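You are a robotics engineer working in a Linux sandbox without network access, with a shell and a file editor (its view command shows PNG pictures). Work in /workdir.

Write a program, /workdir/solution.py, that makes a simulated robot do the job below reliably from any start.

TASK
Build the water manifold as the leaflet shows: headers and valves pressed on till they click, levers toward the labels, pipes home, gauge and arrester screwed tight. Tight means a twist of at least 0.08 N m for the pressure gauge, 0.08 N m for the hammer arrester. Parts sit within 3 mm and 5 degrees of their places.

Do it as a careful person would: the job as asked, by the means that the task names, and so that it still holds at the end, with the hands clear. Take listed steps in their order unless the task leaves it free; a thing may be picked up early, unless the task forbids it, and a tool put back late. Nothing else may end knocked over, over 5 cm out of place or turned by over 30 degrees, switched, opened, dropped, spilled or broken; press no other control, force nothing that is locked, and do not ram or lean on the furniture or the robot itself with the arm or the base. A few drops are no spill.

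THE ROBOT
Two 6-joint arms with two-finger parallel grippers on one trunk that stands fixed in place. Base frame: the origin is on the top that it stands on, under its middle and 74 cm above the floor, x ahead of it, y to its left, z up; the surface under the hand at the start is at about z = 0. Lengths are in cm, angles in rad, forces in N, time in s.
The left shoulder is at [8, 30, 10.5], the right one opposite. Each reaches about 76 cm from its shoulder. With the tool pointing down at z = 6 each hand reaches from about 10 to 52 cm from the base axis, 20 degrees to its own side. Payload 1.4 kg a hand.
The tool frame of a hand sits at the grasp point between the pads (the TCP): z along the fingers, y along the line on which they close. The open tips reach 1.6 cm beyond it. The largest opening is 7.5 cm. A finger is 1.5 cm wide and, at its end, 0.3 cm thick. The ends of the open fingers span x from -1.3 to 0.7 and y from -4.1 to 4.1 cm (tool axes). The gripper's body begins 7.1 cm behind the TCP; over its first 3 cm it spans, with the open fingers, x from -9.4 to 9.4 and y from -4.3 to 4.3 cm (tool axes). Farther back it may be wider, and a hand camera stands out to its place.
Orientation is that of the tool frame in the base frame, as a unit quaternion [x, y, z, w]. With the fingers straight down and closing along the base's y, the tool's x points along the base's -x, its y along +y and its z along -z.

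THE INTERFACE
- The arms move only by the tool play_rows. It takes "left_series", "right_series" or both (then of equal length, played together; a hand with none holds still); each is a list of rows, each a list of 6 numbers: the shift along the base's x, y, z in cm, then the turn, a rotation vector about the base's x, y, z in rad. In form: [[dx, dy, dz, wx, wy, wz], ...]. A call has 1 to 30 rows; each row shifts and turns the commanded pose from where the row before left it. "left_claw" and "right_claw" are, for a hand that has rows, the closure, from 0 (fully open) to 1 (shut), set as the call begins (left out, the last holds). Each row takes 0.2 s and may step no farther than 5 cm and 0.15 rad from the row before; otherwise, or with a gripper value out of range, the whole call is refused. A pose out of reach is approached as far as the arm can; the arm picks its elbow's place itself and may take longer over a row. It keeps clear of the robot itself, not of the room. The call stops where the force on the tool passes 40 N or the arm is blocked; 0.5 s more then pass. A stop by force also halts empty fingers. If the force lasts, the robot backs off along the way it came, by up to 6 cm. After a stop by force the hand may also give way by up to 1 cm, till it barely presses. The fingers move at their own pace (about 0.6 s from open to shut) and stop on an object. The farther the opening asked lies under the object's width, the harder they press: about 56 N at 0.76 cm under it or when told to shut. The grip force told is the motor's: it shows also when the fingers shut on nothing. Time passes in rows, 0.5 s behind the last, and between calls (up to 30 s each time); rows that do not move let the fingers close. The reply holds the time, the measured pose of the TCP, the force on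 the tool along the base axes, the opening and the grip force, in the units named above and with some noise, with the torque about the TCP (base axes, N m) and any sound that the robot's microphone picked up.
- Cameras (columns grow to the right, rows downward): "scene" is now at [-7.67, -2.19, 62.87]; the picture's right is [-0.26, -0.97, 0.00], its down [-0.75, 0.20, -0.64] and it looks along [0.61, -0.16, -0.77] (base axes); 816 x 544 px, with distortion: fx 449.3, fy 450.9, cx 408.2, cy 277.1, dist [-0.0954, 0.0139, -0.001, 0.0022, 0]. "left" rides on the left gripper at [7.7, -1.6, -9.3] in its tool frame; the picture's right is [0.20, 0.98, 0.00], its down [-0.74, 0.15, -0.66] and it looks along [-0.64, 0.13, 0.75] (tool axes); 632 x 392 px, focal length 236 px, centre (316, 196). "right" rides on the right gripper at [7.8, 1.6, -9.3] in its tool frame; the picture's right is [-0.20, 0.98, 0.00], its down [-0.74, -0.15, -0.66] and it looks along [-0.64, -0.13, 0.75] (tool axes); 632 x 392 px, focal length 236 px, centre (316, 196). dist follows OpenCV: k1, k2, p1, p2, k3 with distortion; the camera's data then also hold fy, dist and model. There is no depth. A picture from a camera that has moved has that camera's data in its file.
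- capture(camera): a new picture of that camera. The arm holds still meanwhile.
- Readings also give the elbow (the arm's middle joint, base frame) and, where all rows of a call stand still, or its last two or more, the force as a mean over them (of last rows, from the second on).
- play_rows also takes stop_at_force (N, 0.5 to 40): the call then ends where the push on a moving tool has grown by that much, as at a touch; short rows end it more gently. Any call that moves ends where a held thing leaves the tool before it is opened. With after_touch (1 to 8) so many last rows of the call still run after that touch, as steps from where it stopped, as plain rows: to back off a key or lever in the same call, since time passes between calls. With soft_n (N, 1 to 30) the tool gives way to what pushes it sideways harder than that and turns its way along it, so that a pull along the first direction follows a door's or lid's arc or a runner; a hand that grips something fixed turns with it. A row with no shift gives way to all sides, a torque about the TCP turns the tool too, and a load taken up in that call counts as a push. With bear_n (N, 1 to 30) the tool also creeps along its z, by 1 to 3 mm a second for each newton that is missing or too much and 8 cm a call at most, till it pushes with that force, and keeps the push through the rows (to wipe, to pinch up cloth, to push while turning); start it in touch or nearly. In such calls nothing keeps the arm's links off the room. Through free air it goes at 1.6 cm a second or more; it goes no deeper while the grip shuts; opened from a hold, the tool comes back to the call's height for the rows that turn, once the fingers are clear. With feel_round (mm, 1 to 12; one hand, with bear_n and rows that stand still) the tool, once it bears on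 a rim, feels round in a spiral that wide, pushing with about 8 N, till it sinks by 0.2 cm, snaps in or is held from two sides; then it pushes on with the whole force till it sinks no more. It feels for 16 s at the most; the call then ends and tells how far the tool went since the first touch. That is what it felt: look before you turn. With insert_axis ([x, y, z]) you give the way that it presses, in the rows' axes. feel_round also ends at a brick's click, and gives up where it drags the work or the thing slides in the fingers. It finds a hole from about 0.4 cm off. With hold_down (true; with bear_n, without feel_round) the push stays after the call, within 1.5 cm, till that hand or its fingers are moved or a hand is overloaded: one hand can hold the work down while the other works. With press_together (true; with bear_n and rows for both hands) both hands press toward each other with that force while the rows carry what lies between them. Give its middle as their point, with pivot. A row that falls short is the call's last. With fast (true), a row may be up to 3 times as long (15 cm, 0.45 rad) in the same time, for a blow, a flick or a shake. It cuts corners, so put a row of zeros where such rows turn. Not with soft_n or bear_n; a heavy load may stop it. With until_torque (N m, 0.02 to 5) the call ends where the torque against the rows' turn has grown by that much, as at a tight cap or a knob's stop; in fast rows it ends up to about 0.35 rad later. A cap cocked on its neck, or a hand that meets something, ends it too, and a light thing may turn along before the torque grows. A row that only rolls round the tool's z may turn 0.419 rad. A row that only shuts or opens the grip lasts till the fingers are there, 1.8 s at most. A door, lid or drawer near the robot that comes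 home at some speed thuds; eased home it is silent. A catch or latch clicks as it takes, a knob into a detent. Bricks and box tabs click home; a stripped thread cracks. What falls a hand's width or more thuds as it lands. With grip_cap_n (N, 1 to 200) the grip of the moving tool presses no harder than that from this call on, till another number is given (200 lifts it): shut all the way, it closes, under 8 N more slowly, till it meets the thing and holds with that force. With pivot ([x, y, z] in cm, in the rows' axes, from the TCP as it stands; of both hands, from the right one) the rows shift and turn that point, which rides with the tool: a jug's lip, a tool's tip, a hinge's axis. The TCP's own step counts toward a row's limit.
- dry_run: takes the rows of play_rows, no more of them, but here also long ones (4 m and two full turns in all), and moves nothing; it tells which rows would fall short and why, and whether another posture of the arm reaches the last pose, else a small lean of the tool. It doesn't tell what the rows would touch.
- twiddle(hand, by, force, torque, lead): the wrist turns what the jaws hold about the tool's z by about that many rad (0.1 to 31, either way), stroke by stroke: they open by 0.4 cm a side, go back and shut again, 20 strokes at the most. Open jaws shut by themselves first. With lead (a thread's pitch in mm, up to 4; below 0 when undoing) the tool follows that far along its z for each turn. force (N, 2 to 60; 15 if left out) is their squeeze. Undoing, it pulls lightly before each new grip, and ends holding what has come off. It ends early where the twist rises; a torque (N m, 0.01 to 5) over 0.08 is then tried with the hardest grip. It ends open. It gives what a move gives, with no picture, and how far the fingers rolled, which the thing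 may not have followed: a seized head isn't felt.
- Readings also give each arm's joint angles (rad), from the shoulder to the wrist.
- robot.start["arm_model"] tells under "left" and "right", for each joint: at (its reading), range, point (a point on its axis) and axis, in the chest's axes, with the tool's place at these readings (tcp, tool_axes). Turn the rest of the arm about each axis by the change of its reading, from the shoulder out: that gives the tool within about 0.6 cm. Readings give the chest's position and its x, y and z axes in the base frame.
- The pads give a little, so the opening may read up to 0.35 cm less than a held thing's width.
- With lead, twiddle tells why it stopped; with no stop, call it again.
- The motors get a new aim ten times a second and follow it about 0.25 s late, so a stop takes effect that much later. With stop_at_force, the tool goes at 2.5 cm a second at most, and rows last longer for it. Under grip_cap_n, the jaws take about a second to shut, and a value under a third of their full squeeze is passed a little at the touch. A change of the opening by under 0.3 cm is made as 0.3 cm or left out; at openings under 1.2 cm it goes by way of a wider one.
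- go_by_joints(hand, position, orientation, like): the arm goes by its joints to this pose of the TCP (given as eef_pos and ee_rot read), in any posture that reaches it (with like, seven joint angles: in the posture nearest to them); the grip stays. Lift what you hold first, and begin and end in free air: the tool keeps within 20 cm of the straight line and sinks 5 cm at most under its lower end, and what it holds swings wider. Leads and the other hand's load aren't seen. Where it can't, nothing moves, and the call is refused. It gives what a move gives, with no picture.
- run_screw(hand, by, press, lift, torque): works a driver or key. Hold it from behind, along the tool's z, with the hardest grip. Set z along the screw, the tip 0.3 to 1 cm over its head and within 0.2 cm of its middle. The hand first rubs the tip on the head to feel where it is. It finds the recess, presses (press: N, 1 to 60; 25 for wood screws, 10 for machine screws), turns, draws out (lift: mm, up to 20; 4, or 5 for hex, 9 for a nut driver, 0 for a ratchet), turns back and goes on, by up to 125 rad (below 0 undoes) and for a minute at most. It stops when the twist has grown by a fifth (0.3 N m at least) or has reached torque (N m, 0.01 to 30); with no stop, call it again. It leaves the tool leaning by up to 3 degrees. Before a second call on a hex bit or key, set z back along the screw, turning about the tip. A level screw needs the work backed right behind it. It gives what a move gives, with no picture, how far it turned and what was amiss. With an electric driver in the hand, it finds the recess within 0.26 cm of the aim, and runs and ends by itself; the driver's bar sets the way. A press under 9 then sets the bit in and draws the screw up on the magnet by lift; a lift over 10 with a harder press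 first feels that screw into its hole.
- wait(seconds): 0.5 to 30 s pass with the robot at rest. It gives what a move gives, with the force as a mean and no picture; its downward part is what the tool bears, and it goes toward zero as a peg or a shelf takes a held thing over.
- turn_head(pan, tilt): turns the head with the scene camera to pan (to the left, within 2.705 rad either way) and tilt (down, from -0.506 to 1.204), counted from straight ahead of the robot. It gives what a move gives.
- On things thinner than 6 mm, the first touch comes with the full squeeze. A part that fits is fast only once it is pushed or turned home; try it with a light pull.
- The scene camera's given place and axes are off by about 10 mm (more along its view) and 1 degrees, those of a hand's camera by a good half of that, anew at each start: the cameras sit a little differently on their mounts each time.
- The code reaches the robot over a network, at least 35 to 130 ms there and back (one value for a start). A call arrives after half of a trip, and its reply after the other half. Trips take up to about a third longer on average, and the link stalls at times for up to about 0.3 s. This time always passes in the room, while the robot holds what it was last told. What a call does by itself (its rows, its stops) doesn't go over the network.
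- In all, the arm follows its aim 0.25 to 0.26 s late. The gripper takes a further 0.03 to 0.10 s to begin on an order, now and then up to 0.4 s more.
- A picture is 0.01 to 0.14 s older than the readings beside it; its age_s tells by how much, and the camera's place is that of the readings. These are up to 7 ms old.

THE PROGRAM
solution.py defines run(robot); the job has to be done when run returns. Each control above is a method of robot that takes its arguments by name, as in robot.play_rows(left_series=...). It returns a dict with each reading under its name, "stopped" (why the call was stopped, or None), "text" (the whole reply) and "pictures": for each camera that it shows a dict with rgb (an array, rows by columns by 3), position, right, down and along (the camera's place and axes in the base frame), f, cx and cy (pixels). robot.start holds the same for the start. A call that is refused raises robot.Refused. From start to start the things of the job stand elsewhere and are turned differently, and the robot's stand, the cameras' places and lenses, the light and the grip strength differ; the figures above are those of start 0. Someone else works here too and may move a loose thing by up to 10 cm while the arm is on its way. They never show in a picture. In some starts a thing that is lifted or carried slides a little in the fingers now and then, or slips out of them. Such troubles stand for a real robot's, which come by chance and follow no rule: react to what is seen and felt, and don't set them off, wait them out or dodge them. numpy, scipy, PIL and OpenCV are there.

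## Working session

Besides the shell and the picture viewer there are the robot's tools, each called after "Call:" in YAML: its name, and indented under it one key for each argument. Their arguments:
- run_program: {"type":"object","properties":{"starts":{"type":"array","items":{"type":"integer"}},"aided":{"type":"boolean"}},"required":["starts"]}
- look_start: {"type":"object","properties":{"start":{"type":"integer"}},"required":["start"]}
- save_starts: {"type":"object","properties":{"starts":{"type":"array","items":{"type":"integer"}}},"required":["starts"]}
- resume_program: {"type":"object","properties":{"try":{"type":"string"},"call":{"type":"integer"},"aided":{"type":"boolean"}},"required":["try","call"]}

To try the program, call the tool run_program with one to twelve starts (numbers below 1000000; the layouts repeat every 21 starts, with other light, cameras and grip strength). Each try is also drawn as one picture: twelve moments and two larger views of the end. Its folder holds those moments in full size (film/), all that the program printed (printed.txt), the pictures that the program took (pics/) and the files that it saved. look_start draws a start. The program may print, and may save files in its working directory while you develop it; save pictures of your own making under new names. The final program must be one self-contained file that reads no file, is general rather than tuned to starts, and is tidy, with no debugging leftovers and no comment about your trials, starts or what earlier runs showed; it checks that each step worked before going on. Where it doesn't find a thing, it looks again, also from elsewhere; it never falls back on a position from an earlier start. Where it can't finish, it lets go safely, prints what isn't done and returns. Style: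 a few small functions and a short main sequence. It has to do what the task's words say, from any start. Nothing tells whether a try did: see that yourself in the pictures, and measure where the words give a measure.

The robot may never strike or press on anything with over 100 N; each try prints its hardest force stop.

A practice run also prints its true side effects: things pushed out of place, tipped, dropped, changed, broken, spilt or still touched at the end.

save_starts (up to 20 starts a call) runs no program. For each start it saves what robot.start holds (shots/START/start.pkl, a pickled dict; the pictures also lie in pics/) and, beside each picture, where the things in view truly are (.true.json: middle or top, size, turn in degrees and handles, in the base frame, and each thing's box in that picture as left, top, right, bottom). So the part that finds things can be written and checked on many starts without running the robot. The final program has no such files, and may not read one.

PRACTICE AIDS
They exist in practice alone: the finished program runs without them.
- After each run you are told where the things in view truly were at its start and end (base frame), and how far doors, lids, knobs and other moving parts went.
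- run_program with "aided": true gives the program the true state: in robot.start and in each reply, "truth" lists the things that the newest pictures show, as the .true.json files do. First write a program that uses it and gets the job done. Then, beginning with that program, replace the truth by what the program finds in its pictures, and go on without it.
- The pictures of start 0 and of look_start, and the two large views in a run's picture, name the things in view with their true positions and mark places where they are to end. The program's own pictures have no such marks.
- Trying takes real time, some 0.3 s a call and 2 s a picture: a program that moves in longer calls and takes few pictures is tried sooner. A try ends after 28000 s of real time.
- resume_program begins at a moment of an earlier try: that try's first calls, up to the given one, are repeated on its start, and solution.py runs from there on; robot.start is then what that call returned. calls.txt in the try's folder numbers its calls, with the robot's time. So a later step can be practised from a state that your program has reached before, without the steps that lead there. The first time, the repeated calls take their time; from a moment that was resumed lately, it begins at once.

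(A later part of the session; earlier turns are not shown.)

```bash
cd /workdir; ls; wc -l src/*; ls runs | tail -30; diff -r src_bak4 src && echo same
```

```text
__pycache__
dev
log.txt
pics
runs
shots
solution.py
src
src_bak1
src_bak2
src_bak3
src_bak4
start0
v
   76 src/10_math.py
   53 src/15_kin.py
  107 src/20_body.py
  124 src/30_kit.py
  161 src/40_view.py
  170 src/45_find.py
  194 src/50_arm.py
   21 src/55_seats.py
  251 src/60_bench.py
  249 src/70_plan.py
  422 src/80_steps.py
  130 src/90_main.py
 1958 total
023_start5
023_start6
023_start7
023_start8
023_start9
024_start0
024_start10
024_start14
024_start15
024_start17
024_start18
024_start19
024_start20
024_start28
024_start3
024_start30
024_start34
025_start17
026_start10
026_start17
026_start22
026_start23
026_start25
026_start26
026_start27
026_start29
026_start30
026_start32
026_start33
026_start37
same
```

```bash
cd /workdir; diff -r src_bak3 src
```

```text
diff -r src_bak3/10_math.py src/10_math.py
5c5
< from itertools import chain, product
---
> from itertools import product
diff -r src_bak3/15_kin.py src/15_kin.py
16c16,17
<     """The tool's pose, and the places of shoulder, elbow, fourth joint and wrist; q may be an array of postures."""
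---
>     """The tool's pose, and the places of shoulder, elbow, fourth joint, wrist and the motor that sticks out from it.
>     q may be an array of postures."""
25c26
<     return pose(R, wrist - R @ WRIST), (shoulder, elbow, fourth, wrist)
---
>     return pose(R, wrist - R @ WRIST), (shoulder, elbow, fourth, wrist, wrist + 6 * R4[..., 0])
diff -r src_bak3/30_kit.py src/30_kit.py
100c100,101
< LINKS = [Body([(DARK, rod(4.2, -3.5, length + 3.5, sides=8))]) for length in (7, UPPER, FORE, 7.4)]
---
> LINKS = [Body([(DARK, rod(radius, -3.5, length + 3.5, sides=8))])
>          for radius, length in ((4.2, 7), (4.2, UPPER), (4.2, FORE), (4.2, 7.4), (3.2, 6))]
106c107
< SHAKY = (ON_END, *(turn(roll * DEG * EY) @ ALONG_Y for roll in (-90, 90)))  # found so at times, but never put down so
---
> SHAKY = (ON_END, *(turn(roll * DEG * EY) @ ALONG_Y for roll in (-90, 90)))  # too unsteady to put a part down in
diff -r src_bak3/50_arm.py src/50_arm.py
48a49,52
>     def load(self, T):
>         """What the hand holds, as a scene, with the tool at a pose."""
>         return [(self.held.kind.body, T @ self.held.T)] if self.held else []
> 
53d56
<         load = [(self.held.kind.body, T @ self.held.T)] if self.held else []
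55c58
<         return [(hand_body(round(self.width, 1)), T), *load, *bones[first_link:]]
---
>         return [(hand_body(round(self.width, 1)), T), *self.load(T), *bones[first_link:]]
diff -r src_bak3/60_bench.py src/60_bench.py
14a15
>         self.vacated = []  # places from which parts had to be taken away
41c42
<     def obstacles(self, arm, without=None):
---
>     def obstacles(self, arm):
44c45,51
<         return self.things(without) + other.shape(other.q) + TRUNK
---
>         return self.things() + other.shape(other.q) + TRUNK
> 
>     def without(self, parts):
>         """The bench as it would be without some of the loose parts."""
>         other = copy(self)
>         other.loose = [part for part in self.loose if part not in parts]
>         return other
96c103
<     hand = [(finger_body(round(arm.width, 2)), arm.pose)] + arm.shape(arm.q, 4)[1:]
---
>     hand = [(finger_body(round(arm.width, 2)), arm.pose)] + arm.load(arm.pose)
136a144,147
> LEANS = [np.zeros(3)] + [tilt * DEG * rot(k * 45 * DEG * EZ)[0] for tilt in (20, 40, 55) for k in range(8)]
> ATTITUDES = np.array([rot(lean) @ rot(k * 30 * DEG * EZ) @ DOWN for lean in LEANS for k in range(12)])
> 
> 
138c149
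<     return clearance(arm.shape(q, 3), obstacles, enough)
---
>     return clearance(arm.shape(q, 2), obstacles, enough)
165c176,179
<     start, obstacles, best, least = arm.q, bench.obstacles(arm), None, 1.5
---
>     def climb(q, height):
>         return [q, *(raised(arm, q, step) for step in range(height, 0, -6)[::-1])]
> 
>     obstacles, best, least = bench.obstacles(arm), None, 1.5
167c181
<         route = [start, raised(arm, start, a) if a else start, raised(arm, goal, b) if b else goal, goal]
---
>         route = climb(arm.q, a) + climb(goal, b)[::-1]
190,192c204
<     leans = [np.zeros(3)] + [tilt * DEG * rot(k * 45 * DEG * EZ)[0] for tilt in (20, 40, 55) for k in range(8)]
<     poses = np.array([pose(rot(lean) @ rot(k * 30 * DEG * EZ) @ DOWN, target) @ inv(shift(offset))
<                       for lean in leans for k in range(12)])
---
>     poses = pose(ATTITUDES, target) @ inv(shift(offset))
diff -r src_bak3/70_plan.py src/70_plan.py
86c86
<         end_on = kind.family in ("pipe", "arrester") and angle(T[:3, :3] @ EYE, EZ) < 25 * DEG
---
>         poorly_seen = kind.family in ("pipe", "arrester") and not 25 * DEG < angle(T[:3, :3] @ EYE, EZ) < 66 * DEG
88c88,89
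<             found.setdefault(width, []).append(Grip(T, middle, width, cost + extra + end_on, fits and abs(lean) <= 45))
---
>             grip = Grip(T, middle, width, cost + extra + 1.5 * poorly_seen, fits and abs(lean) <= 45)
>             found.setdefault(width, []).append(grip)
126a128
>     costs += sum(3 * (norm((spots - place)[:, :2], axis=1) < 8) for place in bench.vacated)
159c161,162
<     hand = hand_points(width)
---
>     wrist = apply(arm.base, np.stack(links(arm.hand, at[ok] + arm.bias)[1][2:], 1))
>     ok, hand = ok[relief.room(wrist - 5.2 * EZ).min(1) > 4.7], hand_points(width)
199a203
>     cost[is_start] = np.where(cost[is_start] < 13, cost[is_start], np.inf)
226a231,249
> 
> 
> def shoves(bench, part):
>     """The ways to push a part along with the shut fingertips, as (cost, arm, first tool pose, direction, length)."""
>     before, after = (Relief(bench.things(skipped)[1:] + TRUNK) for skipped in (None, part))
>     pts = apply(part.T, part.kind.body.wire[::7])
>     for arm, spin, height in product(bench.arms, SPINS, (0.9, 1.4)):
>         way = (bench.plate @ spin)[:3, 0]
>         behind = part.place + (((pts - part.place) @ way).min() - 1.5) * way
>         tools = pose(ATTITUDES, np.r_[behind[:2], pts[:, 2].min() + height]) @ shift(-1.6 * EZ)
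>         cost = grip_costs(arm, before, shift(-0.35 * EZ) @ tools, 0, 0.1)[0]
>         for length in range(3, 24, 2):
>             cost = np.maximum(cost, grip_costs(arm, after, shift(length * way - 0.35 * EZ) @ tools, 0, 0.1)[0])
>             moved = pts + (length - 1) * way + 0.3 * EZ
>             if np.isinf(cost.min()) or after.room(moved).min() < 0 or not bench.on_table(moved + 5 * way).all():
>                 break
>             yield cost.min() + height + 0.1 * abs(length - 7), arm, tools[cost.argmin()], way, length
> 
> 
diff -r src_bak3/80_steps.py src/80_steps.py
151c151
<     return view, [hand[0], arm.shape(arm.q)[1]], seen.match > 0.3
---
>     return view, hand[:1] + arm.load(arm.pose), seen.match > 0.3
169a170,194
> def shove(bench, part):
>     """Pushes a part that can't be gripped to where it can; returns whether there was a way."""
>     tried = []
>     for _, arm, tool, way, length in sorted(shoves(bench, part), key=lambda option: option[0]):
>         moved = Part(part.kind, shift((length - 1) * way) @ part.T)
>         if any(norm(moved.place - place) < 2.5 for place in tried):
>             continue
>         tried.append(moved.place)
>         if plan(bench.without([part]), moved, None):
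>             LOG("SHOVE", arm.hand, part.place, way, length, tool[:3, 2])
>             take_turn(bench, arm)
>             arm.set_width(0)
>             travel(bench, arm, arm.posture_for(backed(tool, LIFT)))
>             arm.arrive(backed(tool, LIFT - 0.5))
>             part.T, part.sure, bench.looks = moved.T, False, []
>             try:
>                 arm.lower(tool)
>                 for gone in np.linspace(0, length, 2 + length // 5)[1:]:
>                     arm.slide(shift(gone * way) @ tool)
>             finally:
>                 arm.slide(backed(shift(-0.7 * way) @ arm.pose, LIFT))
>             return True
>     return False
> 
> 
172a198
> ASKEW = 2.2 * DEG  # a lever that is farther round is put right
263c289
<     seen = max(fits, key=lambda f: f.match)
---
>     seen = max(fits, key=lambda f: f.match + 0.04 * (f is fits[0]))
267a294,312
> def swivel(bench, arm, seat, T, tool, width):
>     """Turns a mounted valve, which shows at T, on its stub until its lever faces the label; tool is a grip on it."""
>     home = bench.plate @ seat.T
>     for _ in range(4):
>         twist = 0.0 if T is None else step_between(T, home)[5]
>         if abs(twist) < ASKEW:
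>             return
>         LOG("SWIVEL", twist / DEG)
>         try:
>             arm.arrive(backed(tool, LIFT - 0.5))
>             arm.lower(tool)
>             arm.set_width(0)
>             arm.settle(turn((twist + 0.02 * np.sign(twist)) * EZ, home[:3, 3]) @ arm.pose, False, 1.0, 4)
>         finally:
>             let_go(arm, width)
>         T = seen_on_seat(bench, arm, seat)
>     print("The lever of a %s may be askew." % seat.kind.name)
> 
> 
280a326
>     tool = arm.pose
283c329,332
<     if T is not None and misfit(seat.kind, T, bench.plate @ seat.T).height > (0.9 if seat.kind in NUT_GRIPS else 0.55):
---
>     if T is None and not arm.clicked:
>         bench.loose.append(Part(seat.kind, move.goal))
>         raise Setback("the %s doesn't show on its seat" % seat.kind.name)
>     if T is not None and misfit(seat.kind, T, move.goal).height > (0.9 if seat.kind in NUT_GRIPS else 0.55):
288a338,339
>     if seat.kind.family == "valve":
>         swivel(bench, arm, seat, T, tool, move.release)
diff -r src_bak3/90_main.py src/90_main.py
4c4
<     """Picks up what keeps a part from its seat, to set it aside: a neighbour, or else the awkwardly lying part itself."""
---
>     """Sets aside what keeps a part from its seat: a neighbour, or else the awkwardly lying part itself."""
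8,12d7
<     def in_the_way(other):
<         trial = copy(bench)
<         trial.loose = [p for p in bench.loose if p is not other]
<         return plan(trial, part, seat)
< 
14c9,14
<     for other in chain(filter(in_the_way, near), [part], near):
---
>     if not plan(bench.without(near), part, seat):
>         near = []
>     culprits = [other for other in near if plan(bench.without([other]), part, seat)] or near
>     for other in [*culprits, part]:
>         if not (other.sure or seen_enough(bench, other)):
>             return inspect(bench, other.place)
17,20c17,23
<             return pick(bench, other, move) if other.sure or seen_enough(bench, other) else inspect(bench, other.place)
<     part.sure = False
<     bench.looks = bench.looks[-2:]
<     raise Setback("the %s can't be gripped" % part.kind.name)
---
>             bench.vacated.append(other.place)
>             return pick(bench, other, move)
>     if not any(shove(bench, other) for other in [part, *culprits]):
>         part.sure, bench.looks = False, bench.looks[-2:]
>         for arm in bench.arms:
>             arm.shunned.clear()
>         raise Setback("the %s can't be gripped" % part.kind.name)
```

```bash
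cd /workdir; cat src/10_math.py src/15_kin.py src/20_body.py src/30_kit.py
```

```text
"""Builds the kitchen water manifold. Lengths are in cm and angles in rad; poses are 4 x 4 matrices."""
from copy import copy
from dataclasses import dataclass, replace
from functools import cached_property, lru_cache
from itertools import product
from types import SimpleNamespace

import cv2
import numpy as np
from scipy.linalg import hadamard
from scipy.optimize import least_squares
from scipy.spatial import ConvexHull
from scipy.spatial.transform import Rotation

# ---------------------------------------------------------------- poses

EX, EY, EZ = np.eye(3)
HERE = np.eye(4)
DEG = np.pi / 180
norm = np.linalg.norm


def unit(v):
    v = np.asarray(v, float)
    return v / (norm(v) + 1e-12)


def rot(v):
    a = norm(v) + 1e-12
    x, y, z = np.asarray(v) / a
    K = np.array([[0, -z, y], [z, 0, -x], [-y, x, 0]])
    return np.eye(3) + np.sin(a) * K + (1 - np.cos(a)) * K @ K


def rotvec(R):
    return Rotation.from_matrix(R).as_rotvec()


def pose(R, p=(0, 0, 0)):
    T = np.zeros((*R.shape[:-2], 4, 4))
    T[..., :3, :3], T[..., :3, 3], T[..., 3, 3] = R, p, 1
    return T


def shift(p):
    return pose(np.eye(3), p)


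def turn(v, about=(0, 0, 0)):
    R = rot(v)
    return pose(R, about - R @ about)


def inv(T):
    return pose(T[:3, :3].T, -T[:3, :3].T @ T[:3, 3])


def apply(T, pts):
    return np.asarray(pts, float) @ T[:3, :3].T + T[:3, 3]


def frame(p, z, x):
    """The pose at p with this z axis, and its x axis as near to x as can be."""
    z = unit(z)
    x = unit(x - z * np.dot(x, z))
    return pose(np.column_stack([x, np.cross(z, x), z]), p)


def step_between(A, B):
    return np.r_[B[:3, 3] - A[:3, 3], rotvec(B[:3, :3] @ A[:3, :3].T)]


def angle(a, b):
    return np.arccos(np.clip(np.dot(unit(a), unit(b)), -1, 1))


# ---------------------------------------------------------------- kinematics

SIDE = {"left": -1.0, "right": 1.0}
Q_LOW = np.array([-2.583, -1.536, 0.035, -1.536, 0.035, -2.059])
Q_HIGH = np.array([3.019, 2.059, 3.054, 1.536, 3.107, 2.059])
UPPER, FORE, FORE_BEND = 26.4, np.hypot(24.5, 6.0), np.arctan2(6.0, 24.5)
WRIST, DOWN = np.array([-4.4, 0, -16.63]), np.diag([-1.0, 1.0, -1.0])


def hinge(axis, a):
    K, a = np.cross(np.eye(3), axis), np.asarray(a)[..., None, None]
    return np.eye(3) + np.sin(a) * K + (1 - np.cos(a)) * (K @ K)


def links(hand, q):
    """The tool's pose, and the places of shoulder, elbow, fourth joint, wrist and the motor that sticks out from it.
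    q may be an array of postures."""
    s, (q1, q2, q3, q4, q5, q6) = SIDE[hand], np.moveaxis(q, -1, 0)
    R1 = hinge(EZ, s * q1)
    shoulder = (6.0, -30 * s, 10.5) + 2 * R1[..., 0]
    elbow = shoulder + UPPER * (R1 @ hinge(EY, q2))[..., 2]
    fourth = elbow + FORE * (R1 @ hinge(EY, q2 + q3 - FORE_BEND))[..., 2]
    R4 = R1 @ hinge(EY, q2 + q3 + q4 - np.pi)
    wrist = fourth - 7.4 * R4[..., 2]
    R = R4 @ hinge(EX, s * (np.pi / 2 - q5)) @ hinge(EZ, -s * q6) @ DOWN
    return pose(R, wrist - R @ WRIST), (shoulder, elbow, fourth, wrist, wrist + 6 * R4[..., 0])


def forward(hand, q):
    return links(hand, q)[0]


def inverse(hand, T):
    """The joint angles for a tool pose, or for an array of them; a stretched arm where it is out of reach."""
    s, R = SIDE[hand], T[..., :3, :3] @ DOWN
    x, y, z = np.moveaxis(T[..., :3, :3] @ WRIST + T[..., :3, 3] - (6.0, -30 * s, 10.5), -1, 0)
    yaw = np.arctan2(y, x)
    cos, sin = np.cos(yaw)[..., None], np.sin(yaw)[..., None]
    ahead, aside = cos * R[..., 0, :] + sin * R[..., 1, :], cos * R[..., 1, :] - sin * R[..., 0, :]
    pitch, lean = np.arctan2(ahead[..., 2], R[..., 2, 2]), np.arcsin(np.clip(aside[..., 2], -1, 1))
    u, v = np.hypot(x, y) - 2 + 7.4 * np.sin(pitch), z + 7.4 * np.cos(pitch)
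    c = np.clip((u * u + v * v - UPPER ** 2 - FORE ** 2) / (2 * UPPER * FORE), -1, 1)
    bend = np.arccos(c)
    q2, q3 = np.arctan2(u, v) - np.arctan2(FORE * np.sin(bend), UPPER + FORE * c), bend + FORE_BEND
    roll = np.arctan2(aside[..., 0], aside[..., 1])
    return np.stack([s * yaw, q2, q3, pitch + np.pi - q2 - q3, np.pi / 2 + s * lean, -s * roll], -1)


def leeway(q):
    """How far postures are from the joints' limits and from a stretched elbow."""
    return np.minimum(np.minimum(q - Q_LOW, Q_HIGH - q).min(-1), q[..., 2] - FORE_BEND - 0.25)


# ---------------------------------------------------------------- shapes

# Each colour as (lightness, warmth, greenness); the last one stands for any background.
COLOURS = {"brass": (0, 1, 0.55), "copper": (0, 1, -0.48), "red": (0, 1, -1.4), "blue": (0, -0.5, -0.15),
           "wood": (0, 0.55, 0), "grey": (0, 0, 0), "white": (0.35, 0.15, 0), "dark": (-0.35, 0.1, 0),
           "cream": (0.3, 0.28, 0.14), "hole": (-0.45, 0.1, 0), "any": (0, 0.4, 0)}
BRASS, COPPER, RED, BLUE, WOOD, GREY, WHITE, DARK, CREAM, HOLE, ANY = range(len(COLOURS))
SHADES = np.array(list(COLOURS.values()), np.float32)
ALONG_X, ALONG_Y = turn(90 * DEG * EY), turn(-90 * DEG * EX)


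def lathe(outline, T=HERE, sides=24):
    """Corners of a round solid with this (radius, height) outline."""
    a = (np.arange(sides) + 0.5) * 2 * np.pi / sides
    k = 2 / (1 + np.cos(np.pi / sides))
    return apply(T, np.vstack([np.c_[k * r * np.cos(a), k * r * np.sin(a), 0 * a + z] for r, z in outline]))


def rod(r, z0, z1, T=HERE, sides=24):
    return lathe([(r, z0), (r, z1)], T, sides)


def box(x, y, z, bevel=0.0):
    lo, hi = np.array([x, y, z], float).T
    signs = np.array(list(product((-1, 1), repeat=3)))
    cuts = bevel * (1 - np.eye(3)) if bevel else [0.0]
    return np.vstack([(lo + hi) / 2 + signs * ((hi - lo) / 2 - cut) for cut in cuts])


class Body:
    """A rigid thing made of convex solids, each given as (colour, corners). spin tells how readily it turns
    about its z axis."""

    def __init__(self, solids, spin=0.0):
        self.solids, self.spin = solids, spin
        self.colour = np.array([c for c, _ in solids])
        self.verts = np.vstack([p for _, p in solids])
        planes, edges, first, v0, f0 = [], [], [], 0, 0
        for k, (_, pts) in enumerate(solids):
            hull = ConvexHull(pts)
            eq, face = np.unique(hull.equations.round(5), axis=0, return_inverse=True)
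            face = face.ravel()
            i, j = np.nonzero(face[:, None] < face[hull.neighbors])
            edges.append(np.c_[hull.simplices[i, (j + 1) % 3] + v0, hull.simplices[i, (j + 2) % 3] + v0,
                               face[i] + f0, face[hull.neighbors[i, j]] + f0, 0 * i + k])
            planes.append(eq)
            first.append(f0)
            v0, f0 = v0 + len(pts), f0 + len(eq)
        self.planes, self.edges = np.vstack(planes).astype(np.float32), np.vstack(edges)
        self.first = np.array(first)
        self.lo, self.hi = self.verts.min(0), self.verts.max(0)
        self.mid = (self.lo + self.hi) / 2

    def cast(self, eye, rays):
        """For each ray, how far along it the body begins (inf if it misses) and with which solid."""
        far, solid = np.full(len(rays), np.inf), np.zeros(len(rays), int)
        a, b = (self.lo - eye) / (rays + 1e-12), (self.hi - eye) / (rays + 1e-12)
        near = np.maximum(np.minimum(a, b).max(1), 0) <= np.maximum(a, b).min(1)
        if near.any():
            slope = np.float32(rays[near]) @ self.planes[:, :3].T + np.float32(1e-12)
            t = -np.float32(self.planes[:, :3] @ eye + self.planes[:, 3]) / slope
            enter = np.maximum.reduceat(np.where(slope < 0, t, 0), self.first, axis=1)
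            leave = np.minimum.reduceat(np.where(slope > 0, t, np.inf), self.first, axis=1)
            enter[enter >= leave] = np.inf
            far[near], solid[near] = enter.min(1), enter.argmin(1)
        return far, solid

    def gap(self, pts, within=3.0):
        """About how far points lie outside the body; beyond 'within', its bounding box stands for it."""
        gap = norm(np.maximum(np.maximum(self.lo - pts, pts - self.hi), 0), axis=1)
        near = gap < within
        if near.any():
            d = np.float32(pts[near]) @ self.planes[:, :3].T + self.planes[:, 3]
            gap[near] = np.maximum.reduceat(d, self.first, axis=1).min(1)
        return gap

    @cached_property
    def wire(self):
        """Points along the edges, about half a centimetre apart."""
        a, b = self.verts[self.edges[:, 0]], self.verts[self.edges[:, 1]]
        pts = np.vstack([self.verts] + [np.linspace(p, q, int(norm(q - p) / 0.6) + 2) for p, q in zip(a, b)])
        return pts[np.unique((pts / 0.4).round(), axis=0, return_index=True)[1]]

    def rim(self, eye, spacing):
        """Points on the solids' outlines as seen from eye, with their edges."""
        facing = self.planes[:, :3] @ eye + self.planes[:, 3] > 0
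        edges = self.edges[facing[self.edges[:, 2]] != facing[self.edges[:, 3]]]
        a, b = self.verts[edges[:, 0]], self.verts[edges[:, 1]]
        span = norm(np.cross(a - eye, b - eye), axis=1) / norm(a - eye, axis=1) / norm(b - eye, axis=1) + 1e-9
        ends = np.cumsum(span)
        at = np.arange(spacing / 2, span.sum() - 1e-6, spacing)
        k = np.searchsorted(ends, at)
        return b[k] + (a - b)[k] * ((ends[k] - at) / span[k])[:, None], edges[k]


def clearance(things, scene, enough=3.0):
    """About the smallest gap between two scenes, each a list of (body, pose); 'enough' if it is wider."""
    least = enough
    for (a, A), (b, B) in product(things, scene):
        for p, q, T in ((a, b, inv(B) @ A), (b, a, inv(A) @ B)):
            pts = apply(T, p.verts)
            if max((pts.min(0) - q.hi).max(), (q.lo - pts.max(0)).max()) > least:
                break
            least = min(least, q.gap(apply(T, p.wire), max(least, 0.01)).min())
    return least


# ---------------------------------------------------------------- the kit
# A part's frame has its origin under the part and is turned as the part sits on the plate: x away from the
# labels, y toward the inlets. The plate's frame has its origin in the middle of its top.

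PITCH = 5.5
BOARD_TOP, PLATE_TOP = 0.9, 1.8
COLD_ROW, HOT_ROW, FIRST_OUTLET = -3.5, 6.5, 8.8
RACK_HOLES = [(x, y, BOARD_TOP - PLATE_TOP) for x in (4.5, 11.5) for y in (-25, -31, -37)]


def stud_at(outlets):
    return -PITCH * (outlets - 1) - 6.3


def header_body(band, outlets):
    axis, stud = shift(1.6 * EZ) @ ALONG_Y, stud_at(outlets)
    solids = [(COPPER, rod(1.4, stud + 4.6, 2.8, axis)), (band, rod(1.4, stud + 3.0, stud + 4.6, axis)),
              (COPPER, rod(1.4, stud + 1.4, stud + 3.0, axis)), (COPPER, rod(1.1, 5.6, 7.6, axis)),
              (BRASS, box((-1.6, 1.6), (2.8, 5.6), (0, 3.2), 0.2)),
              (BRASS, box((-1.6, 1.6), (stud - 1.4, stud + 1.4), (0, 3.2), 0.2)),
              (BRASS, rod(0.47, 3.2, 4.35, shift(stud * EY), 16))]
    for k in range(outlets):
        at = shift(-PITCH * k * EY)
        solids += [(COPPER, lathe([(0.78, 3.35), (0.78, 5.5), (0.68, 5.6)], at, 16)), (COPPER, rod(1, 2, 3.35, at, 16))]
    return Body(solids)


def valve_body(lever):
    return Body([(WHITE, rod(1.15, 0, 0.3)), (WHITE, rod(1.15, 6.5, 6.8)),
                 (BRASS, rod(1.16, 0.3, 2.4)), (BRASS, rod(1.16, 4.4, 6.5)),
                 (BRASS, lathe([(1.0, 2.4), (1.1, 3.4), (1.0, 4.4)], sides=16)),
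                 (BRASS, rod(0.5, -1.8, -0.9, shift(3.4 * EZ) @ ALONG_X, 12)),
                 (lever, box((-2.22, -1.8), (-0.7, 0.7), (2.7, 6.4), 0.12))], spin=0.2)


def pipe_body(colour):
    return Body([(colour, rod(0.787, 0, 9)), *((HOLE, rod(0.56, z - 0.005, z + 0.005)) for z in (0, 9))])


def plate_body():
    def label(colour, x, y, height, width):
        return colour, box((x - height / 2, x + height / 2), (y - width / 2, y + width / 2), (-0.01, 0.005))

    solids = [(GREY, box((-10, 10), (-18, 18), (-0.4, 0)))]
    for row, outlets, colour in ((COLD_ROW, 4, BLUE), (HOT_ROW, 2, RED)):
        stud = FIRST_OUTLET + stud_at(outlets)
        solids += [label(CREAM, row - 3.8, FIRST_OUTLET - PITCH * k, 1.85, 4.65) for k in range(outlets)]
        solids += [label(colour, row - 3.8, stud, 2.0, 5.0)]
        prong = [(1.45, 0), (1.95, 0), (1.45, 2.13), (1.7, 2.72), (1.95, 2.72)]
        for y, side in product((FIRST_OUTLET + 2.2, stud + 2.0), (-1, 1)):
            solids.append((WHITE, np.array([(row + side * x, y + b, z) for x, z in prong for b in (-0.58, 0.58)])))
    return Body(solids)


def fixture_bodies():
    """What comes with the plate, in its frame: table, board, pipe rack, pegs and leaflet."""
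    top = BOARD_TOP - PLATE_TOP
    pegs = [(x, y) for x in (-12.5, -5) for y in (-24, -31, -38)] + [(-6, 38), (6, 38)]
    leaflet = [(x, y, z) for x, z in ((17.6, -PLATE_TOP), (30, 26), (42, -PLATE_TOP)) for y in (-21, 21)]
    return [Body([solid]) for solid in (
        (WOOD, box((-46, 38), (-58, 58), (-6, -PLATE_TOP))), (WOOD, box((-17.5, 17.5), (-44, 44), (-PLATE_TOP, top))),
        (WOOD, box((2.5, 13.5), (-39.5, -22.5), (top, top + 1.8))), (WHITE, np.array(leaflet)),
        *((WOOD, rod(0.65, top, top + 1.0, shift((x, y, 0)), 8)) for x, y in pegs))]


@lru_cache(None)
def finger_body(width):
    """The fingers and the palm, in the tool's frame."""
    levels = ((1.6, 0, 0.3, -0.43), (-0.74, 0.03, 0.66, -2.37), (-5.2, 0.42, 2.45, -6.7), (-6.1, 0.45, 2.45, -7.7))
    solids = []
    for side in (-1, 1):
        rings = [[(x, side * (width / 2 + y), z) for x in (0.7, back) for y in ys] for z, *ys, back in levels]
        solids += [(DARK, np.array(a + b)) for a, b in zip(rings, rings[1:])]
    return Body(solids + [(ANY, box((-9.4, 0.75), (-width / 2 - 2.5, -width / 2 + 2.5), (-7.4, -6.2))),
                          (ANY, box((-9.4, -4), (width / 2 - 2.5, width / 2 + 2.5), (-7.4, -6.2))),
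                          (ANY, box((-7.5, -1.2), (-4.9, 4.9), (-10.1, -7)))])


@lru_cache(None)
def hand_body(width):
    """All of the hand, with its camera and wrist."""
    return Body(finger_body(width).solids + [(ANY, box((6, 9.4), (-3.2, 3.2), (-13, -7.1))),
                                             (ANY, box((-8.5, 9.4), (-3.2, 3.2), (-15, -11))),
                                             (ANY, rod(4, -20.5, -15, shift(WRIST[0] * EX), 8))])


@dataclass(eq=False)
class Kind:
    """A sort of part: its shape, the colour to look for, and the ways in which it may rest."""
    name: str
    family: str
    body: Body
    key: int
    rests: tuple
    weight: float
    round: bool = False


FIXTURES = fixture_bodies()
LINKS = [Body([(DARK, rod(radius, -3.5, length + 3.5, sides=8))])
         for radius, length in ((4.2, 7), (4.2, UPPER), (4.2, FORE), (4.2, 7.4), (3.2, 6))]
TRUNK = [(Body([(DARK, solid)]), HERE) for solid in (
    rod(3, 0, 60, shift((-3, 0, 0)), 8), box((-6, 6), (-25, 25), (0, 3)), box((2.4, 9.6), (-40, 40), (0, 1)),
    *(rod(4, 0, 8, shift((6, y, 0)), 12) for y in (-30, 30)))]
UPRIGHT, ON_END = HERE, turn(np.pi * EX)
HEADER_RESTS = (UPRIGHT, ALONG_X, inv(ALONG_X))
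SHAKY = (ON_END, *(turn(roll * DEG * EY) @ ALONG_Y for roll in (-90, 90)))  # too unsteady to put a part down in
VALVE_RESTS = (*(turn(roll * DEG * EY) @ ALONG_Y for roll in (-13, -167)), UPRIGHT, *SHAKY)
NUT = (BRASS, rod(1.03, 0, 1.3))
PLATE = Kind("mounting plate", "plate", plate_body(), BLUE, (UPRIGHT,), 0)
COLD = Kind("cold water header", "header", header_body(BLUE, 4), BLUE, HEADER_RESTS, 6.3)
HOT = Kind("hot water header", "header", header_body(RED, 2), RED, HEADER_RESTS, 5.2)
GAUGE = Kind("pressure gauge", "gauge", Body([
    (WHITE, rod(2.29, 4.5, 4.6, sides=36)), (DARK, rod(2.5, 2.4, 4.55, sides=36)), NUT,
    (BRASS, rod(0.52, 1.3, 2.4, sides=12))]), GREY, (UPRIGHT, ON_END, ALONG_X), 1.4, True)
ARRESTER = Kind("hammer arrester", "arrester", Body([
    (COPPER, lathe([(0.8, 1.3), (1.24, 2.0), (1.24, 8.45), (0.37, 9.4)])), NUT]), COPPER, (ALONG_X, UPRIGHT), 1.6, True)
BLUE_VALVE, RED_VALVE = (Kind(name + " lever valve", "valve", valve_body(colour), BRASS, VALVE_RESTS, 1.3)
                         for name, colour in (("blue", BLUE), ("red", RED)))
BLUE_PIPE, RED_PIPE, WHITE_PIPE = (
    Kind(name + " plastic pipe", "pipe", pipe_body(colour), min(colour, GREY), (UPRIGHT, ALONG_X), 0.1, True)
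    for name, colour in (("blue", BLUE), ("red", RED), ("white", WHITE)))
```

```bash
cd /workdir; cat src/40_view.py src/45_find.py
```

```text
# ---------------------------------------------------------------- pictures
# A scene is a list of (body, pose).

class View:
    """An undistorted picture; T is the pose of its camera."""

    def __init__(self, pic):
        self.focal = np.array([pic["f"], pic.get("fy", pic["f"])])
        self.centre = np.array([pic["cx"] - 0.5, pic["cy"] - 0.5])
        rgb = np.ascontiguousarray(pic["rgb"])
        if "dist" in pic:
            K = np.vstack([np.c_[np.diag(self.focal), self.centre], EZ])
            rgb = cv2.undistort(rgb, K, np.asarray(pic["dist"], float))
        self.rgb, self.size = np.float32(rgb), np.array(rgb.shape[1::-1])
        axes = np.column_stack([pic["right"], pic["down"], pic["along"]])
        self.T = pose(Rotation.from_matrix(axes).as_matrix(), pic["position"])

    def project(self, pts, T=HERE):
        c = apply(inv(self.T) @ T, pts)
        return c[..., :2] / np.maximum(c[..., 2:], 0.5) * self.focal + self.centre

    def rays(self, uv):
        return np.c_[(uv - self.centre) / self.focal, np.ones(len(uv))] @ self.T[:3, :3].T

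    def on_level(self, uv, z):
        d = self.rays(uv)
        return self.T[:3, 3] + d * ((z - self.T[2, 3]) / np.minimum(d[:, 2], -1e-3))[:, None]

    def grid(self, step):
        return np.mgrid[step // 2:self.size[0]:step, step // 2:self.size[1]:step].reshape(2, -1).T

    def inside(self, uv, border=4):
        return ((uv > border) & (uv < self.size - 1 - border)).all(-1)

    def sample(self, image, uv):
        uv = np.clip(uv + 0.5, 0, self.size - 1).astype(int)
        return image[uv[..., 1], uv[..., 0]]

    def cast(self, scene, uv):
        """What these pixels should show: depth, number of the solid (0 on: of the first body) and colour."""
        rays, count = self.rays(uv), 0
        far, solid, colour = np.full(len(uv), np.inf), np.full(len(uv), -1), np.full(len(uv), ANY)
        for body, T in scene:
            d, k = body.cast(apply(inv(T), self.T[:3, 3]), rays @ T[:3, :3])
            hit = d < far
            far[hit], solid[hit], colour[hit] = d[hit], count + k[hit], body.colour[k[hit]]
            count += len(body.solids)
        return far, solid, colour

    def balance(self, scene):
        """Works out shades that don't depend on the light, taking the wood and the plate as the standard."""
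        mix = np.float32([[1 / 6] * 3, [1, 0, -1], [-2.34, 4, -1.66]])
        shade = cv2.transform(np.log(cv2.GaussianBlur(self.rgb, (0, 0), 0.6) + 10), mix)
        uv = self.grid(20)
        colour = self.cast(scene, uv)[2]
        known = (colour == WOOD) | (colour == GREY)
        shade -= np.median((self.sample(shade, uv) - SHADES[colour])[known if known.sum() > 20 else ...], 0)
        self.shade = np.clip(shade, np.float32([-9, -0.5, -1.4]), np.float32([9, 1, 0.56]))
        self.glint = np.clip((self.rgb.min(2) - 170) / 50, 0, 1)
        hues = np.vstack([SHADES[:GREY, 1:], [(0.15, 0)]]).astype(np.float32)
        self.hue = np.argmin([(self.shade[..., 1] - a) ** 2 + (self.shade[..., 2] - b) ** 2 for a, b in hues], 0)
        return self

    def outline(self, body, T, others, spacing=3.0):
        """The visible points of a body's outline, with their normals and the colours on either side."""
        pts, edges = body.rim(apply(inv(T), self.T[:3, 3]), spacing / self.focal[0])
        uv, depth = self.project(pts, T), apply(inv(self.T) @ T, pts)[:, 2]
        ok = self.inside(uv) & (depth > 2)
        pts, edges, uv, depth = pts[ok], edges[ok], uv[ok], depth[ok]
        along = self.project(pts + 0.01 * (body.verts[edges[:, 1]] - body.verts[edges[:, 0]]), T) - uv
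        out = self.project(pts + 0.01 * (body.planes[edges[:, 2], :3] + body.planes[edges[:, 3], :3]), T) - uv
        n = along[:, ::-1] * (1, -1)
        n *= (np.sign((n * out).sum(1)) / (norm(n, axis=1) + 1e-12))[:, None]
        far, solid, colour = (a.reshape(2, -1) for a in self.cast([(body, T), *others], np.r_[uv - 1.2 * n, uv + 1.2 * n]))
        ok = (solid[0] == edges[:, 4]) & (far[1] > depth - 0.3) & (colour[0] != colour[1])
        return SimpleNamespace(pts=pts[ok], uv=uv[ok], n=n[ok], inner=colour[0][ok], outer=colour[1][ok])

    def edges_near(self, line, reach):
        """How far along its normal the real edge lies from each outline point, and how clear it is."""
        s, rows = np.arange(-reach - 3, reach + 3.01, 0.5), np.arange(len(line.uv))
        xy = np.float32(line.uv[:, None] + s[:, None] * line.n[:, None])
        aside = np.float32(line.n[:, None, ::-1] * (1, -1))

        def profile(image):
            return sum(cv2.remap(image, xy + k * aside, None, cv2.INTER_LINEAR, borderMode=cv2.BORDER_REPLICATE)
                       for k in (-1, 0, 1)) / 3

        def fall(f, w):
            c, n = np.cumsum(f, 1) - f / 2, f.shape[1]
            return (2 * c[:, 6:n - 6] - c[:, 6 - w:n - 6 - w] - c[:, 6 + w:n - 6 + w]) / w

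        shade, shiny = profile(self.shade), (line.inner <= COPPER) & ~np.isin(line.outer, (WHITE, CREAM))
        shade += (SHADES[line.inner][:, None] - shade) * (profile(self.glint) * shiny[:, None])[..., None]
        contrast = SHADES[line.inner] - SHADES[line.outer]
        clear = (fall(shade, 5) * (contrast / norm(contrast, axis=1)[:, None])[:, None]).sum(2)
        s = s[6:-6]
        k = np.argmax(clear * np.exp(-0.5 * (s / reach) ** 2), 1)
        rgb = profile(self.rgb)
        sharp = (fall(rgb, 3) * fall(rgb, 6)[rows, k][:, None]).sum(2)
        j = np.clip(np.argmax(np.where(abs(np.arange(len(s)) - k[:, None]) <= 2, sharp, -1e9), 1), 1, len(s) - 2)
        a, b, c = sharp[rows, j - 1], sharp[rows, j], sharp[rows, j + 1]
        return s[j] + 0.5 * np.clip(0.5 * (a - c) / np.minimum(a - 2 * b + c, -1e-6), -1, 1), clear[rows, k]


def fit(view, body, T, others, spread, reaches=(7, 4, 3, 2, 2), pivot=None, start=None):
    """Moves a body from T until its outline lies on the picture's edges. spread tells how far it may be from
    T (shifts and turns about pivot, in the view's frame). Returns the pose, the share of the outline that
    matches, and the number of outline points."""
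    pivot = apply(T, body.mid) if pivot is None else pivot
    spin = body.spin * np.r_[np.cross(T[:3, 2], pivot - T[:3, 3]), T[:3, 2]]
    firmness = np.linalg.inv(np.diag(np.square(spread)) + np.outer(spin, spin))
    guess, T = T, T if start is None else start
    for reach in reaches:
        line = view.outline(body, T, others)
        if len(line.uv) < 8:
            return SimpleNamespace(T=T, match=0.0, count=0, info=np.zeros((6, 6)))
        offset, clear = view.edges_near(line, reach)
        pts = apply(T, line.pts)
        c = apply(inv(view.T), pts)
        slope = np.c_[line.n, -(line.n * c[:, :2]).sum(1) / c[:, 2]] * view.focal[0] / c[:, 2:] @ view.T[:3, :3].T
        moved = T @ inv(guess)
        J = np.c_[slope, np.cross(pts - apply(moved, pivot), slope)]
        gone = np.r_[apply(moved, pivot) - pivot, rotvec(moved[:3, :3])]
        prior, x = reach ** 2 * firmness, np.zeros(6)
        for width in (0.8, 0.6, 0.4, 0.3, 0.3):
            w = (clear > 0.1) / (1 + ((offset - J @ x) / (reach * width)) ** 2)
            info = J.T @ (w[:, None] * J)
            x = np.linalg.solve(info + prior, J.T @ (w * offset) - prior @ gone)
        T = shift(x[:3]) @ turn(x[3:], apply(moved, pivot)) @ T
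    match = np.mean((abs(offset - J @ x) < 1.0) & (clear > 0.1))
    return SimpleNamespace(T=T, match=match, count=len(pts), info=info / reach ** 2)


def likeliest(view, body, T, others, moves, count=3):
    """The few of these moves of a body that bring its outline onto the picture's edges best."""
    line = view.outline(body, T, others, 5.0)
    if len(line.uv) < 8:
        return []
    uv = view.project(apply(T, line.pts) @ moves[:, :3, :3].transpose(0, 2, 1) + moves[:, None, :3, 3])
    shade, contrast = cv2.GaussianBlur(view.shade, (0, 0), 1.3), SHADES[line.inner] - SHADES[line.outer]
    inner, outer = (view.sample(shade, uv + side * line.n) for side in (-2.5, 2.5))
    score = np.clip(((inner - outer) * contrast / norm(contrast, axis=1)[:, None]).sum(2), -0.2, 0.4).mean(1)
    found = []
    for _ in range(count):
        found.append(score.argmax())
        score[norm(uv - uv[found[-1]], axis=2).mean(1) < 7] = -9
    return [moves[k] @ T for k in found]


def track(view, body, T, others, spread, reach=20):
    """Like fit, for a body that may be as many as reach pixels from where it is expected in the picture."""
    first = fit(view, body, T, others, spread)
    if first.match > 0.75 and first.count > 250:
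        return first
    eye, ray = view.T[:3, 3], unit(apply(T, body.mid) - view.T[:3, 3])
    steps = np.arange(-reach, reach + 1, 2) / view.focal[0]
    swings = np.array([turn(frame(eye, ray, view.T[:3, 0])[:3, :2] @ v, eye) for v in product(steps, steps)])
    fits = [fit(view, body, T, others, spread, start=start) for start in likeliest(view, body, T, others, swings)]
    return max([first, *fits], key=lambda f: f.match * min(f.count, 40))


# ---------------------------------------------------------------- finding parts

@dataclass(eq=False)
class Part:
    kind: Kind
    T: np.ndarray
    match: float = 1.0
    sure: bool = False  # seen clearly and from close by

    @property
    def place(self):
        return apply(self.T, self.kind.body.mid)


@lru_cache(None)
def core_points(kind):
    """Points along the middle of each solid, with their hues."""
    pts, hues = [], []
    for colour, corners in (solid for solid in kind.body.solids if solid[0] != HOLE):
        lo, hi = corners.min(0), corners.max(0)
        half = np.maximum((hi - lo) / 2 - max(0.5, (hi - lo).min() / 2), 0)
        axes = [np.linspace(-h, h, 1 + min(int(1.5 * h), 4)) if h > 0.7 else [0] for h in half]
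        pts += [(lo + hi) / 2 + p for p in product(*axes)]
        hues += [min(colour, GREY)] * (len(pts) - len(hues))
    return np.array(pts), np.array(hues)


@lru_cache(None)
def stencil(kind, rest):
    """For a way of resting: the pose about an anchor of the key colour, the anchor's height, and marks
    (point, hue, weight) that tell where a hue should show and, by weights below zero, where it shouldn't."""
    pts, hues = core_points(kind)
    T = shift(-apply(kind.rests[rest], pts[hues == kind.key].mean(0))) @ kind.rests[rest]
    verts = apply(T, kind.body.verts)
    weights = 1 / np.sqrt(np.bincount(hues)[hues])
    a = np.arange(0, 2 * np.pi, np.pi / 6)
    ways = np.c_[np.cos(a), np.sin(a), 0 * a]
    level = verts[np.argmax(verts @ ways.T, 0)] * (1, 1, 0) + 0.9 * ways
    main = np.bincount(hues).argmax()
    marks = np.r_[apply(T, pts), level], np.r_[hues, [main] * 12], np.r_[weights / weights.sum(), [-0.06] * 12]
    return T, -verts[:, 2].min(), marks


def guesses(view, kind, seeds, ground, count):
    """Rough poses of a kind whose marks agree with the picture, anchored at the seed pixels; the best first."""
    maps = np.stack([cv2.GaussianBlur(np.float32(view.hue == hue), (0, 0), 1.2) for hue in range(GREY + 1)], -1)
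    found = []
    for rest, R in enumerate(kind.rests):
        T, height, (marks, hues, weights) = stencil(kind, rest)
        spots = view.on_level(seeds, BOARD_TOP + height)
        spots = view.on_level(seeds, ground(spots) + height)
        spots = spots[np.unique((spots / 0.5).round(), axis=0, return_index=True)[1]]
        steps = 1 if kind.round and abs(R[2, 2]) > 0.9 else max(24, int(3 * norm(kind.body.hi - kind.body.lo)))
        turns = [turn(EZ * 2 * np.pi * k / steps) for k in range(steps)]
        score = np.zeros((steps, len(spots)))
        for k, Z in enumerate(turns):
            uv = np.clip(view.project(spots[:, None] + apply(Z, marks)) + 0.5, 0, view.size - 1).astype(int)
            score[k] = maps[uv[..., 1], uv[..., 0], hues] @ weights
        for _ in range(count if len(spots) else 0):
            k, i = np.unravel_index(score.argmax(), score.shape)
            if score[k, i] < 0.25:
                break
            found.append((score[k, i], shift(spots[i]) @ turns[k] @ T))
            alike = abs((np.arange(steps) - k + steps // 2) % steps - steps // 2) <= steps // 6
            score[np.ix_(alike, norm(spots - spots[i], axis=1) < 2.2)] = 0
    return found


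def colour_match(view, part, others):
    """The pixels within a part's outline; how well their hues agree with it, all colours counting alike; and how
    many more of them agree with it than with what lies behind."""
    uv = view.project(part.kind.body.verts, part.T)
    lo, hi = np.maximum(uv.min(0), 0), np.minimum(uv.max(0), view.size - 1)
    step = max(1.0, np.sqrt(np.prod(np.maximum(hi - lo, 0)) / 2500))
    uv = np.mgrid[lo[0]:hi[0]:step, lo[1]:hi[1]:step].reshape(2, -1).T
    far, _, colour = view.cast([(part.kind.body, part.T)], uv)
    uv, far, colour = (a[colour < HOLE] for a in (uv, far, colour))
    behind, _, backdrop = view.cast(others, uv)
    uv, colour, backdrop = (a[far < behind + 0.3] for a in (uv, colour, np.where(backdrop == ANY, WOOD, backdrop)))
    if len(uv) < 10:
        return SimpleNamespace(uv=uv, agreement=0.0, unseen=True, gain=0.0)
    hue, want = view.sample(view.hue, uv), np.minimum(colour, GREY)
    lit = np.clip(view.sample(view.shade, uv)[:, 0] / (SHADES[colour, 0] * 0.5 + 1e-6), 0, 1)
    right = np.select([hue == want, (want <= COPPER) & (view.sample(view.glint, uv) > 0.5),
                       (want + hue == COPPER + RED) & (hue * want > 0), (want == GREY) & (hue == WOOD)],
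                      [np.where(colour >= WHITE, lit, 1), 1, 0.6, 0.4])
    weights = 1 / np.sqrt(np.bincount(colour)[colour])
    unseen = any(np.sum((want == mark) & (hue == mark)) < 4 for mark in (RED, BLUE) if mark in part.kind.body.colour)
    return SimpleNamespace(uv=uv, agreement=right @ weights / weights.sum() * (0.8 if unseen else 1), unseen=unseen,
                           gain=(right - (hue == np.minimum(backdrop, GREY))).sum() * step ** 2)


def overlap(a, b):
    """Whether two parts would take up the same room."""
    return any((p.kind.body.gap(apply(inv(p.T) @ q.T, core_points(q.kind)[0]), 1.0) < 0.05).any()
               for p, q in ((a, b), (b, a)))


def alike(a, b):
    corners = box(*np.c_[a.kind.body.lo, a.kind.body.hi]) * (EZ if a.kind.round else 1)
    return a.kind is b.kind and norm(apply(a.T, corners) - apply(b.T, corners), axis=1).max() < 1.0


def suspects(view, kinds, others, ground, region, count=8):
    """Rough guesses at parts of these kinds within region (a test for points), the likeliest first."""
    uv, rough = view.grid(2), []
    uv = uv[region(view.on_level(uv, 3.0))]
    for key in sorted({kind.key for kind in kinds}):
        seeds = uv[view.sample(cv2.erode(np.uint8(view.hue == key), np.ones((2, 2))), uv) > 0]
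        seeds = seeds[np.unique((view.on_level(seeds, 3.0) / 0.4).round(), axis=0, return_index=True)[1]]
        seeds = seeds[np.isin(view.cast(others, seeds)[2], (WOOD, ANY) + (GREY,) * (key != GREY))]
        rough += [Part(kind, T, score) for kind in kinds if kind.key == key and len(seeds)
                  for score, T in guesses(view, kind, seeds, ground, count)]
    return sorted(rough, key=lambda part: -part.match)


def lookalikes(part):
    """What a part is easily taken for: itself rolled over, a valve end for end or of the other colour."""
    if part.kind.family == "header":
        poses = [part.T @ turn(k * 90 * DEG * EY, 1.6 * EZ) for k in (1, 2, 3)]
        return [Part(part.kind, T) for T in poses if T[2, 2] > -0.5]
    if part.kind.family == "valve":
        flipped = part.T @ turn(np.pi * EX, part.kind.body.mid)
        return [Part(kind, T) for kind in (BLUE_VALVE, RED_VALVE) for T in (part.T, flipped)] + [
            Part(part.kind, part.T @ turn(roll * DEG * EZ)) for roll in (-40, 40)]
    return []


def weigh(view, rough, others, known=()):
    """Fits guessed parts to a picture's edges, and weighs the evidence for each."""
    found = list(known)
    for guess in rough:
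        body, scale = guess.kind.body, view.focal[0] / norm(guess.place - view.T[:3, 3])
        size = norm(body.hi - body.lo)
        near = [(other, T) for other, T in others if hides(view, other, T, guess.place, size / 2 + 2)]
        if any(alike(guess, f.part) for f in found) or colour_match(view, guess, near).agreement < 0.3:
            continue
        reaches = [r for r in (18, 11) if r < scale * size / 15] + [7, 4, 3, 2, 2]
        seen = fit(view, body, guess.T, near, (1.5, 1.5, 0.4, 1.5 / size, 1.5 / size, 0.4), reaches)
        if seen.count > max(10, 0.4 * len(view.outline(body, seen.T, []).uv)):
            colours = colour_match(view, Part(guess.kind, seen.T), near)
            match = seen.match * colours.agreement
            part = Part(guess.kind, seen.T, match, match > 0.45 and scale > 8 and not colours.unseen)
            found.append(SimpleNamespace(part=part, uv=colours.uv, evidence=colours.gain * np.sqrt(match) * (1 + 0.05 * guess.sure)))
    return found


def winners(view, found):
    """Of parts that would explain the same pixels or take the same room, the one with the most evidence."""
    kept = []
    for f in sorted(found, key=lambda f: -f.evidence):
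        taken = np.isfinite(view.cast([(p.kind.body, p.T) for p in kept], f.uv)[0])
        if f.part.match > 0.3 and taken.mean() < 0.4 and not any(overlap(f.part, other) for other in kept):
            kept.append(f.part)
    return kept


def recognise(view, rough, others):
    """Which of these guessed parts, or of their lookalikes, a picture shows."""
    found = weigh(view, rough, others)
    return winners(view, weigh(view, [p for part in winners(view, found) for p in lookalikes(part)], others, found))


def hides(view, body, T, point, radius):
    """Whether a body may show in a picture within radius of a point."""
    eye, middle = view.T[:3, 3], apply(T, body.mid)
    spans = [np.arcsin(min(1.0, r / norm(p - eye))) for p, r in ((point, radius), (middle, norm(body.hi - body.mid)))]
    return max(spans) > 1.5 or angle(point - eye, middle - eye) < sum(spans)
```

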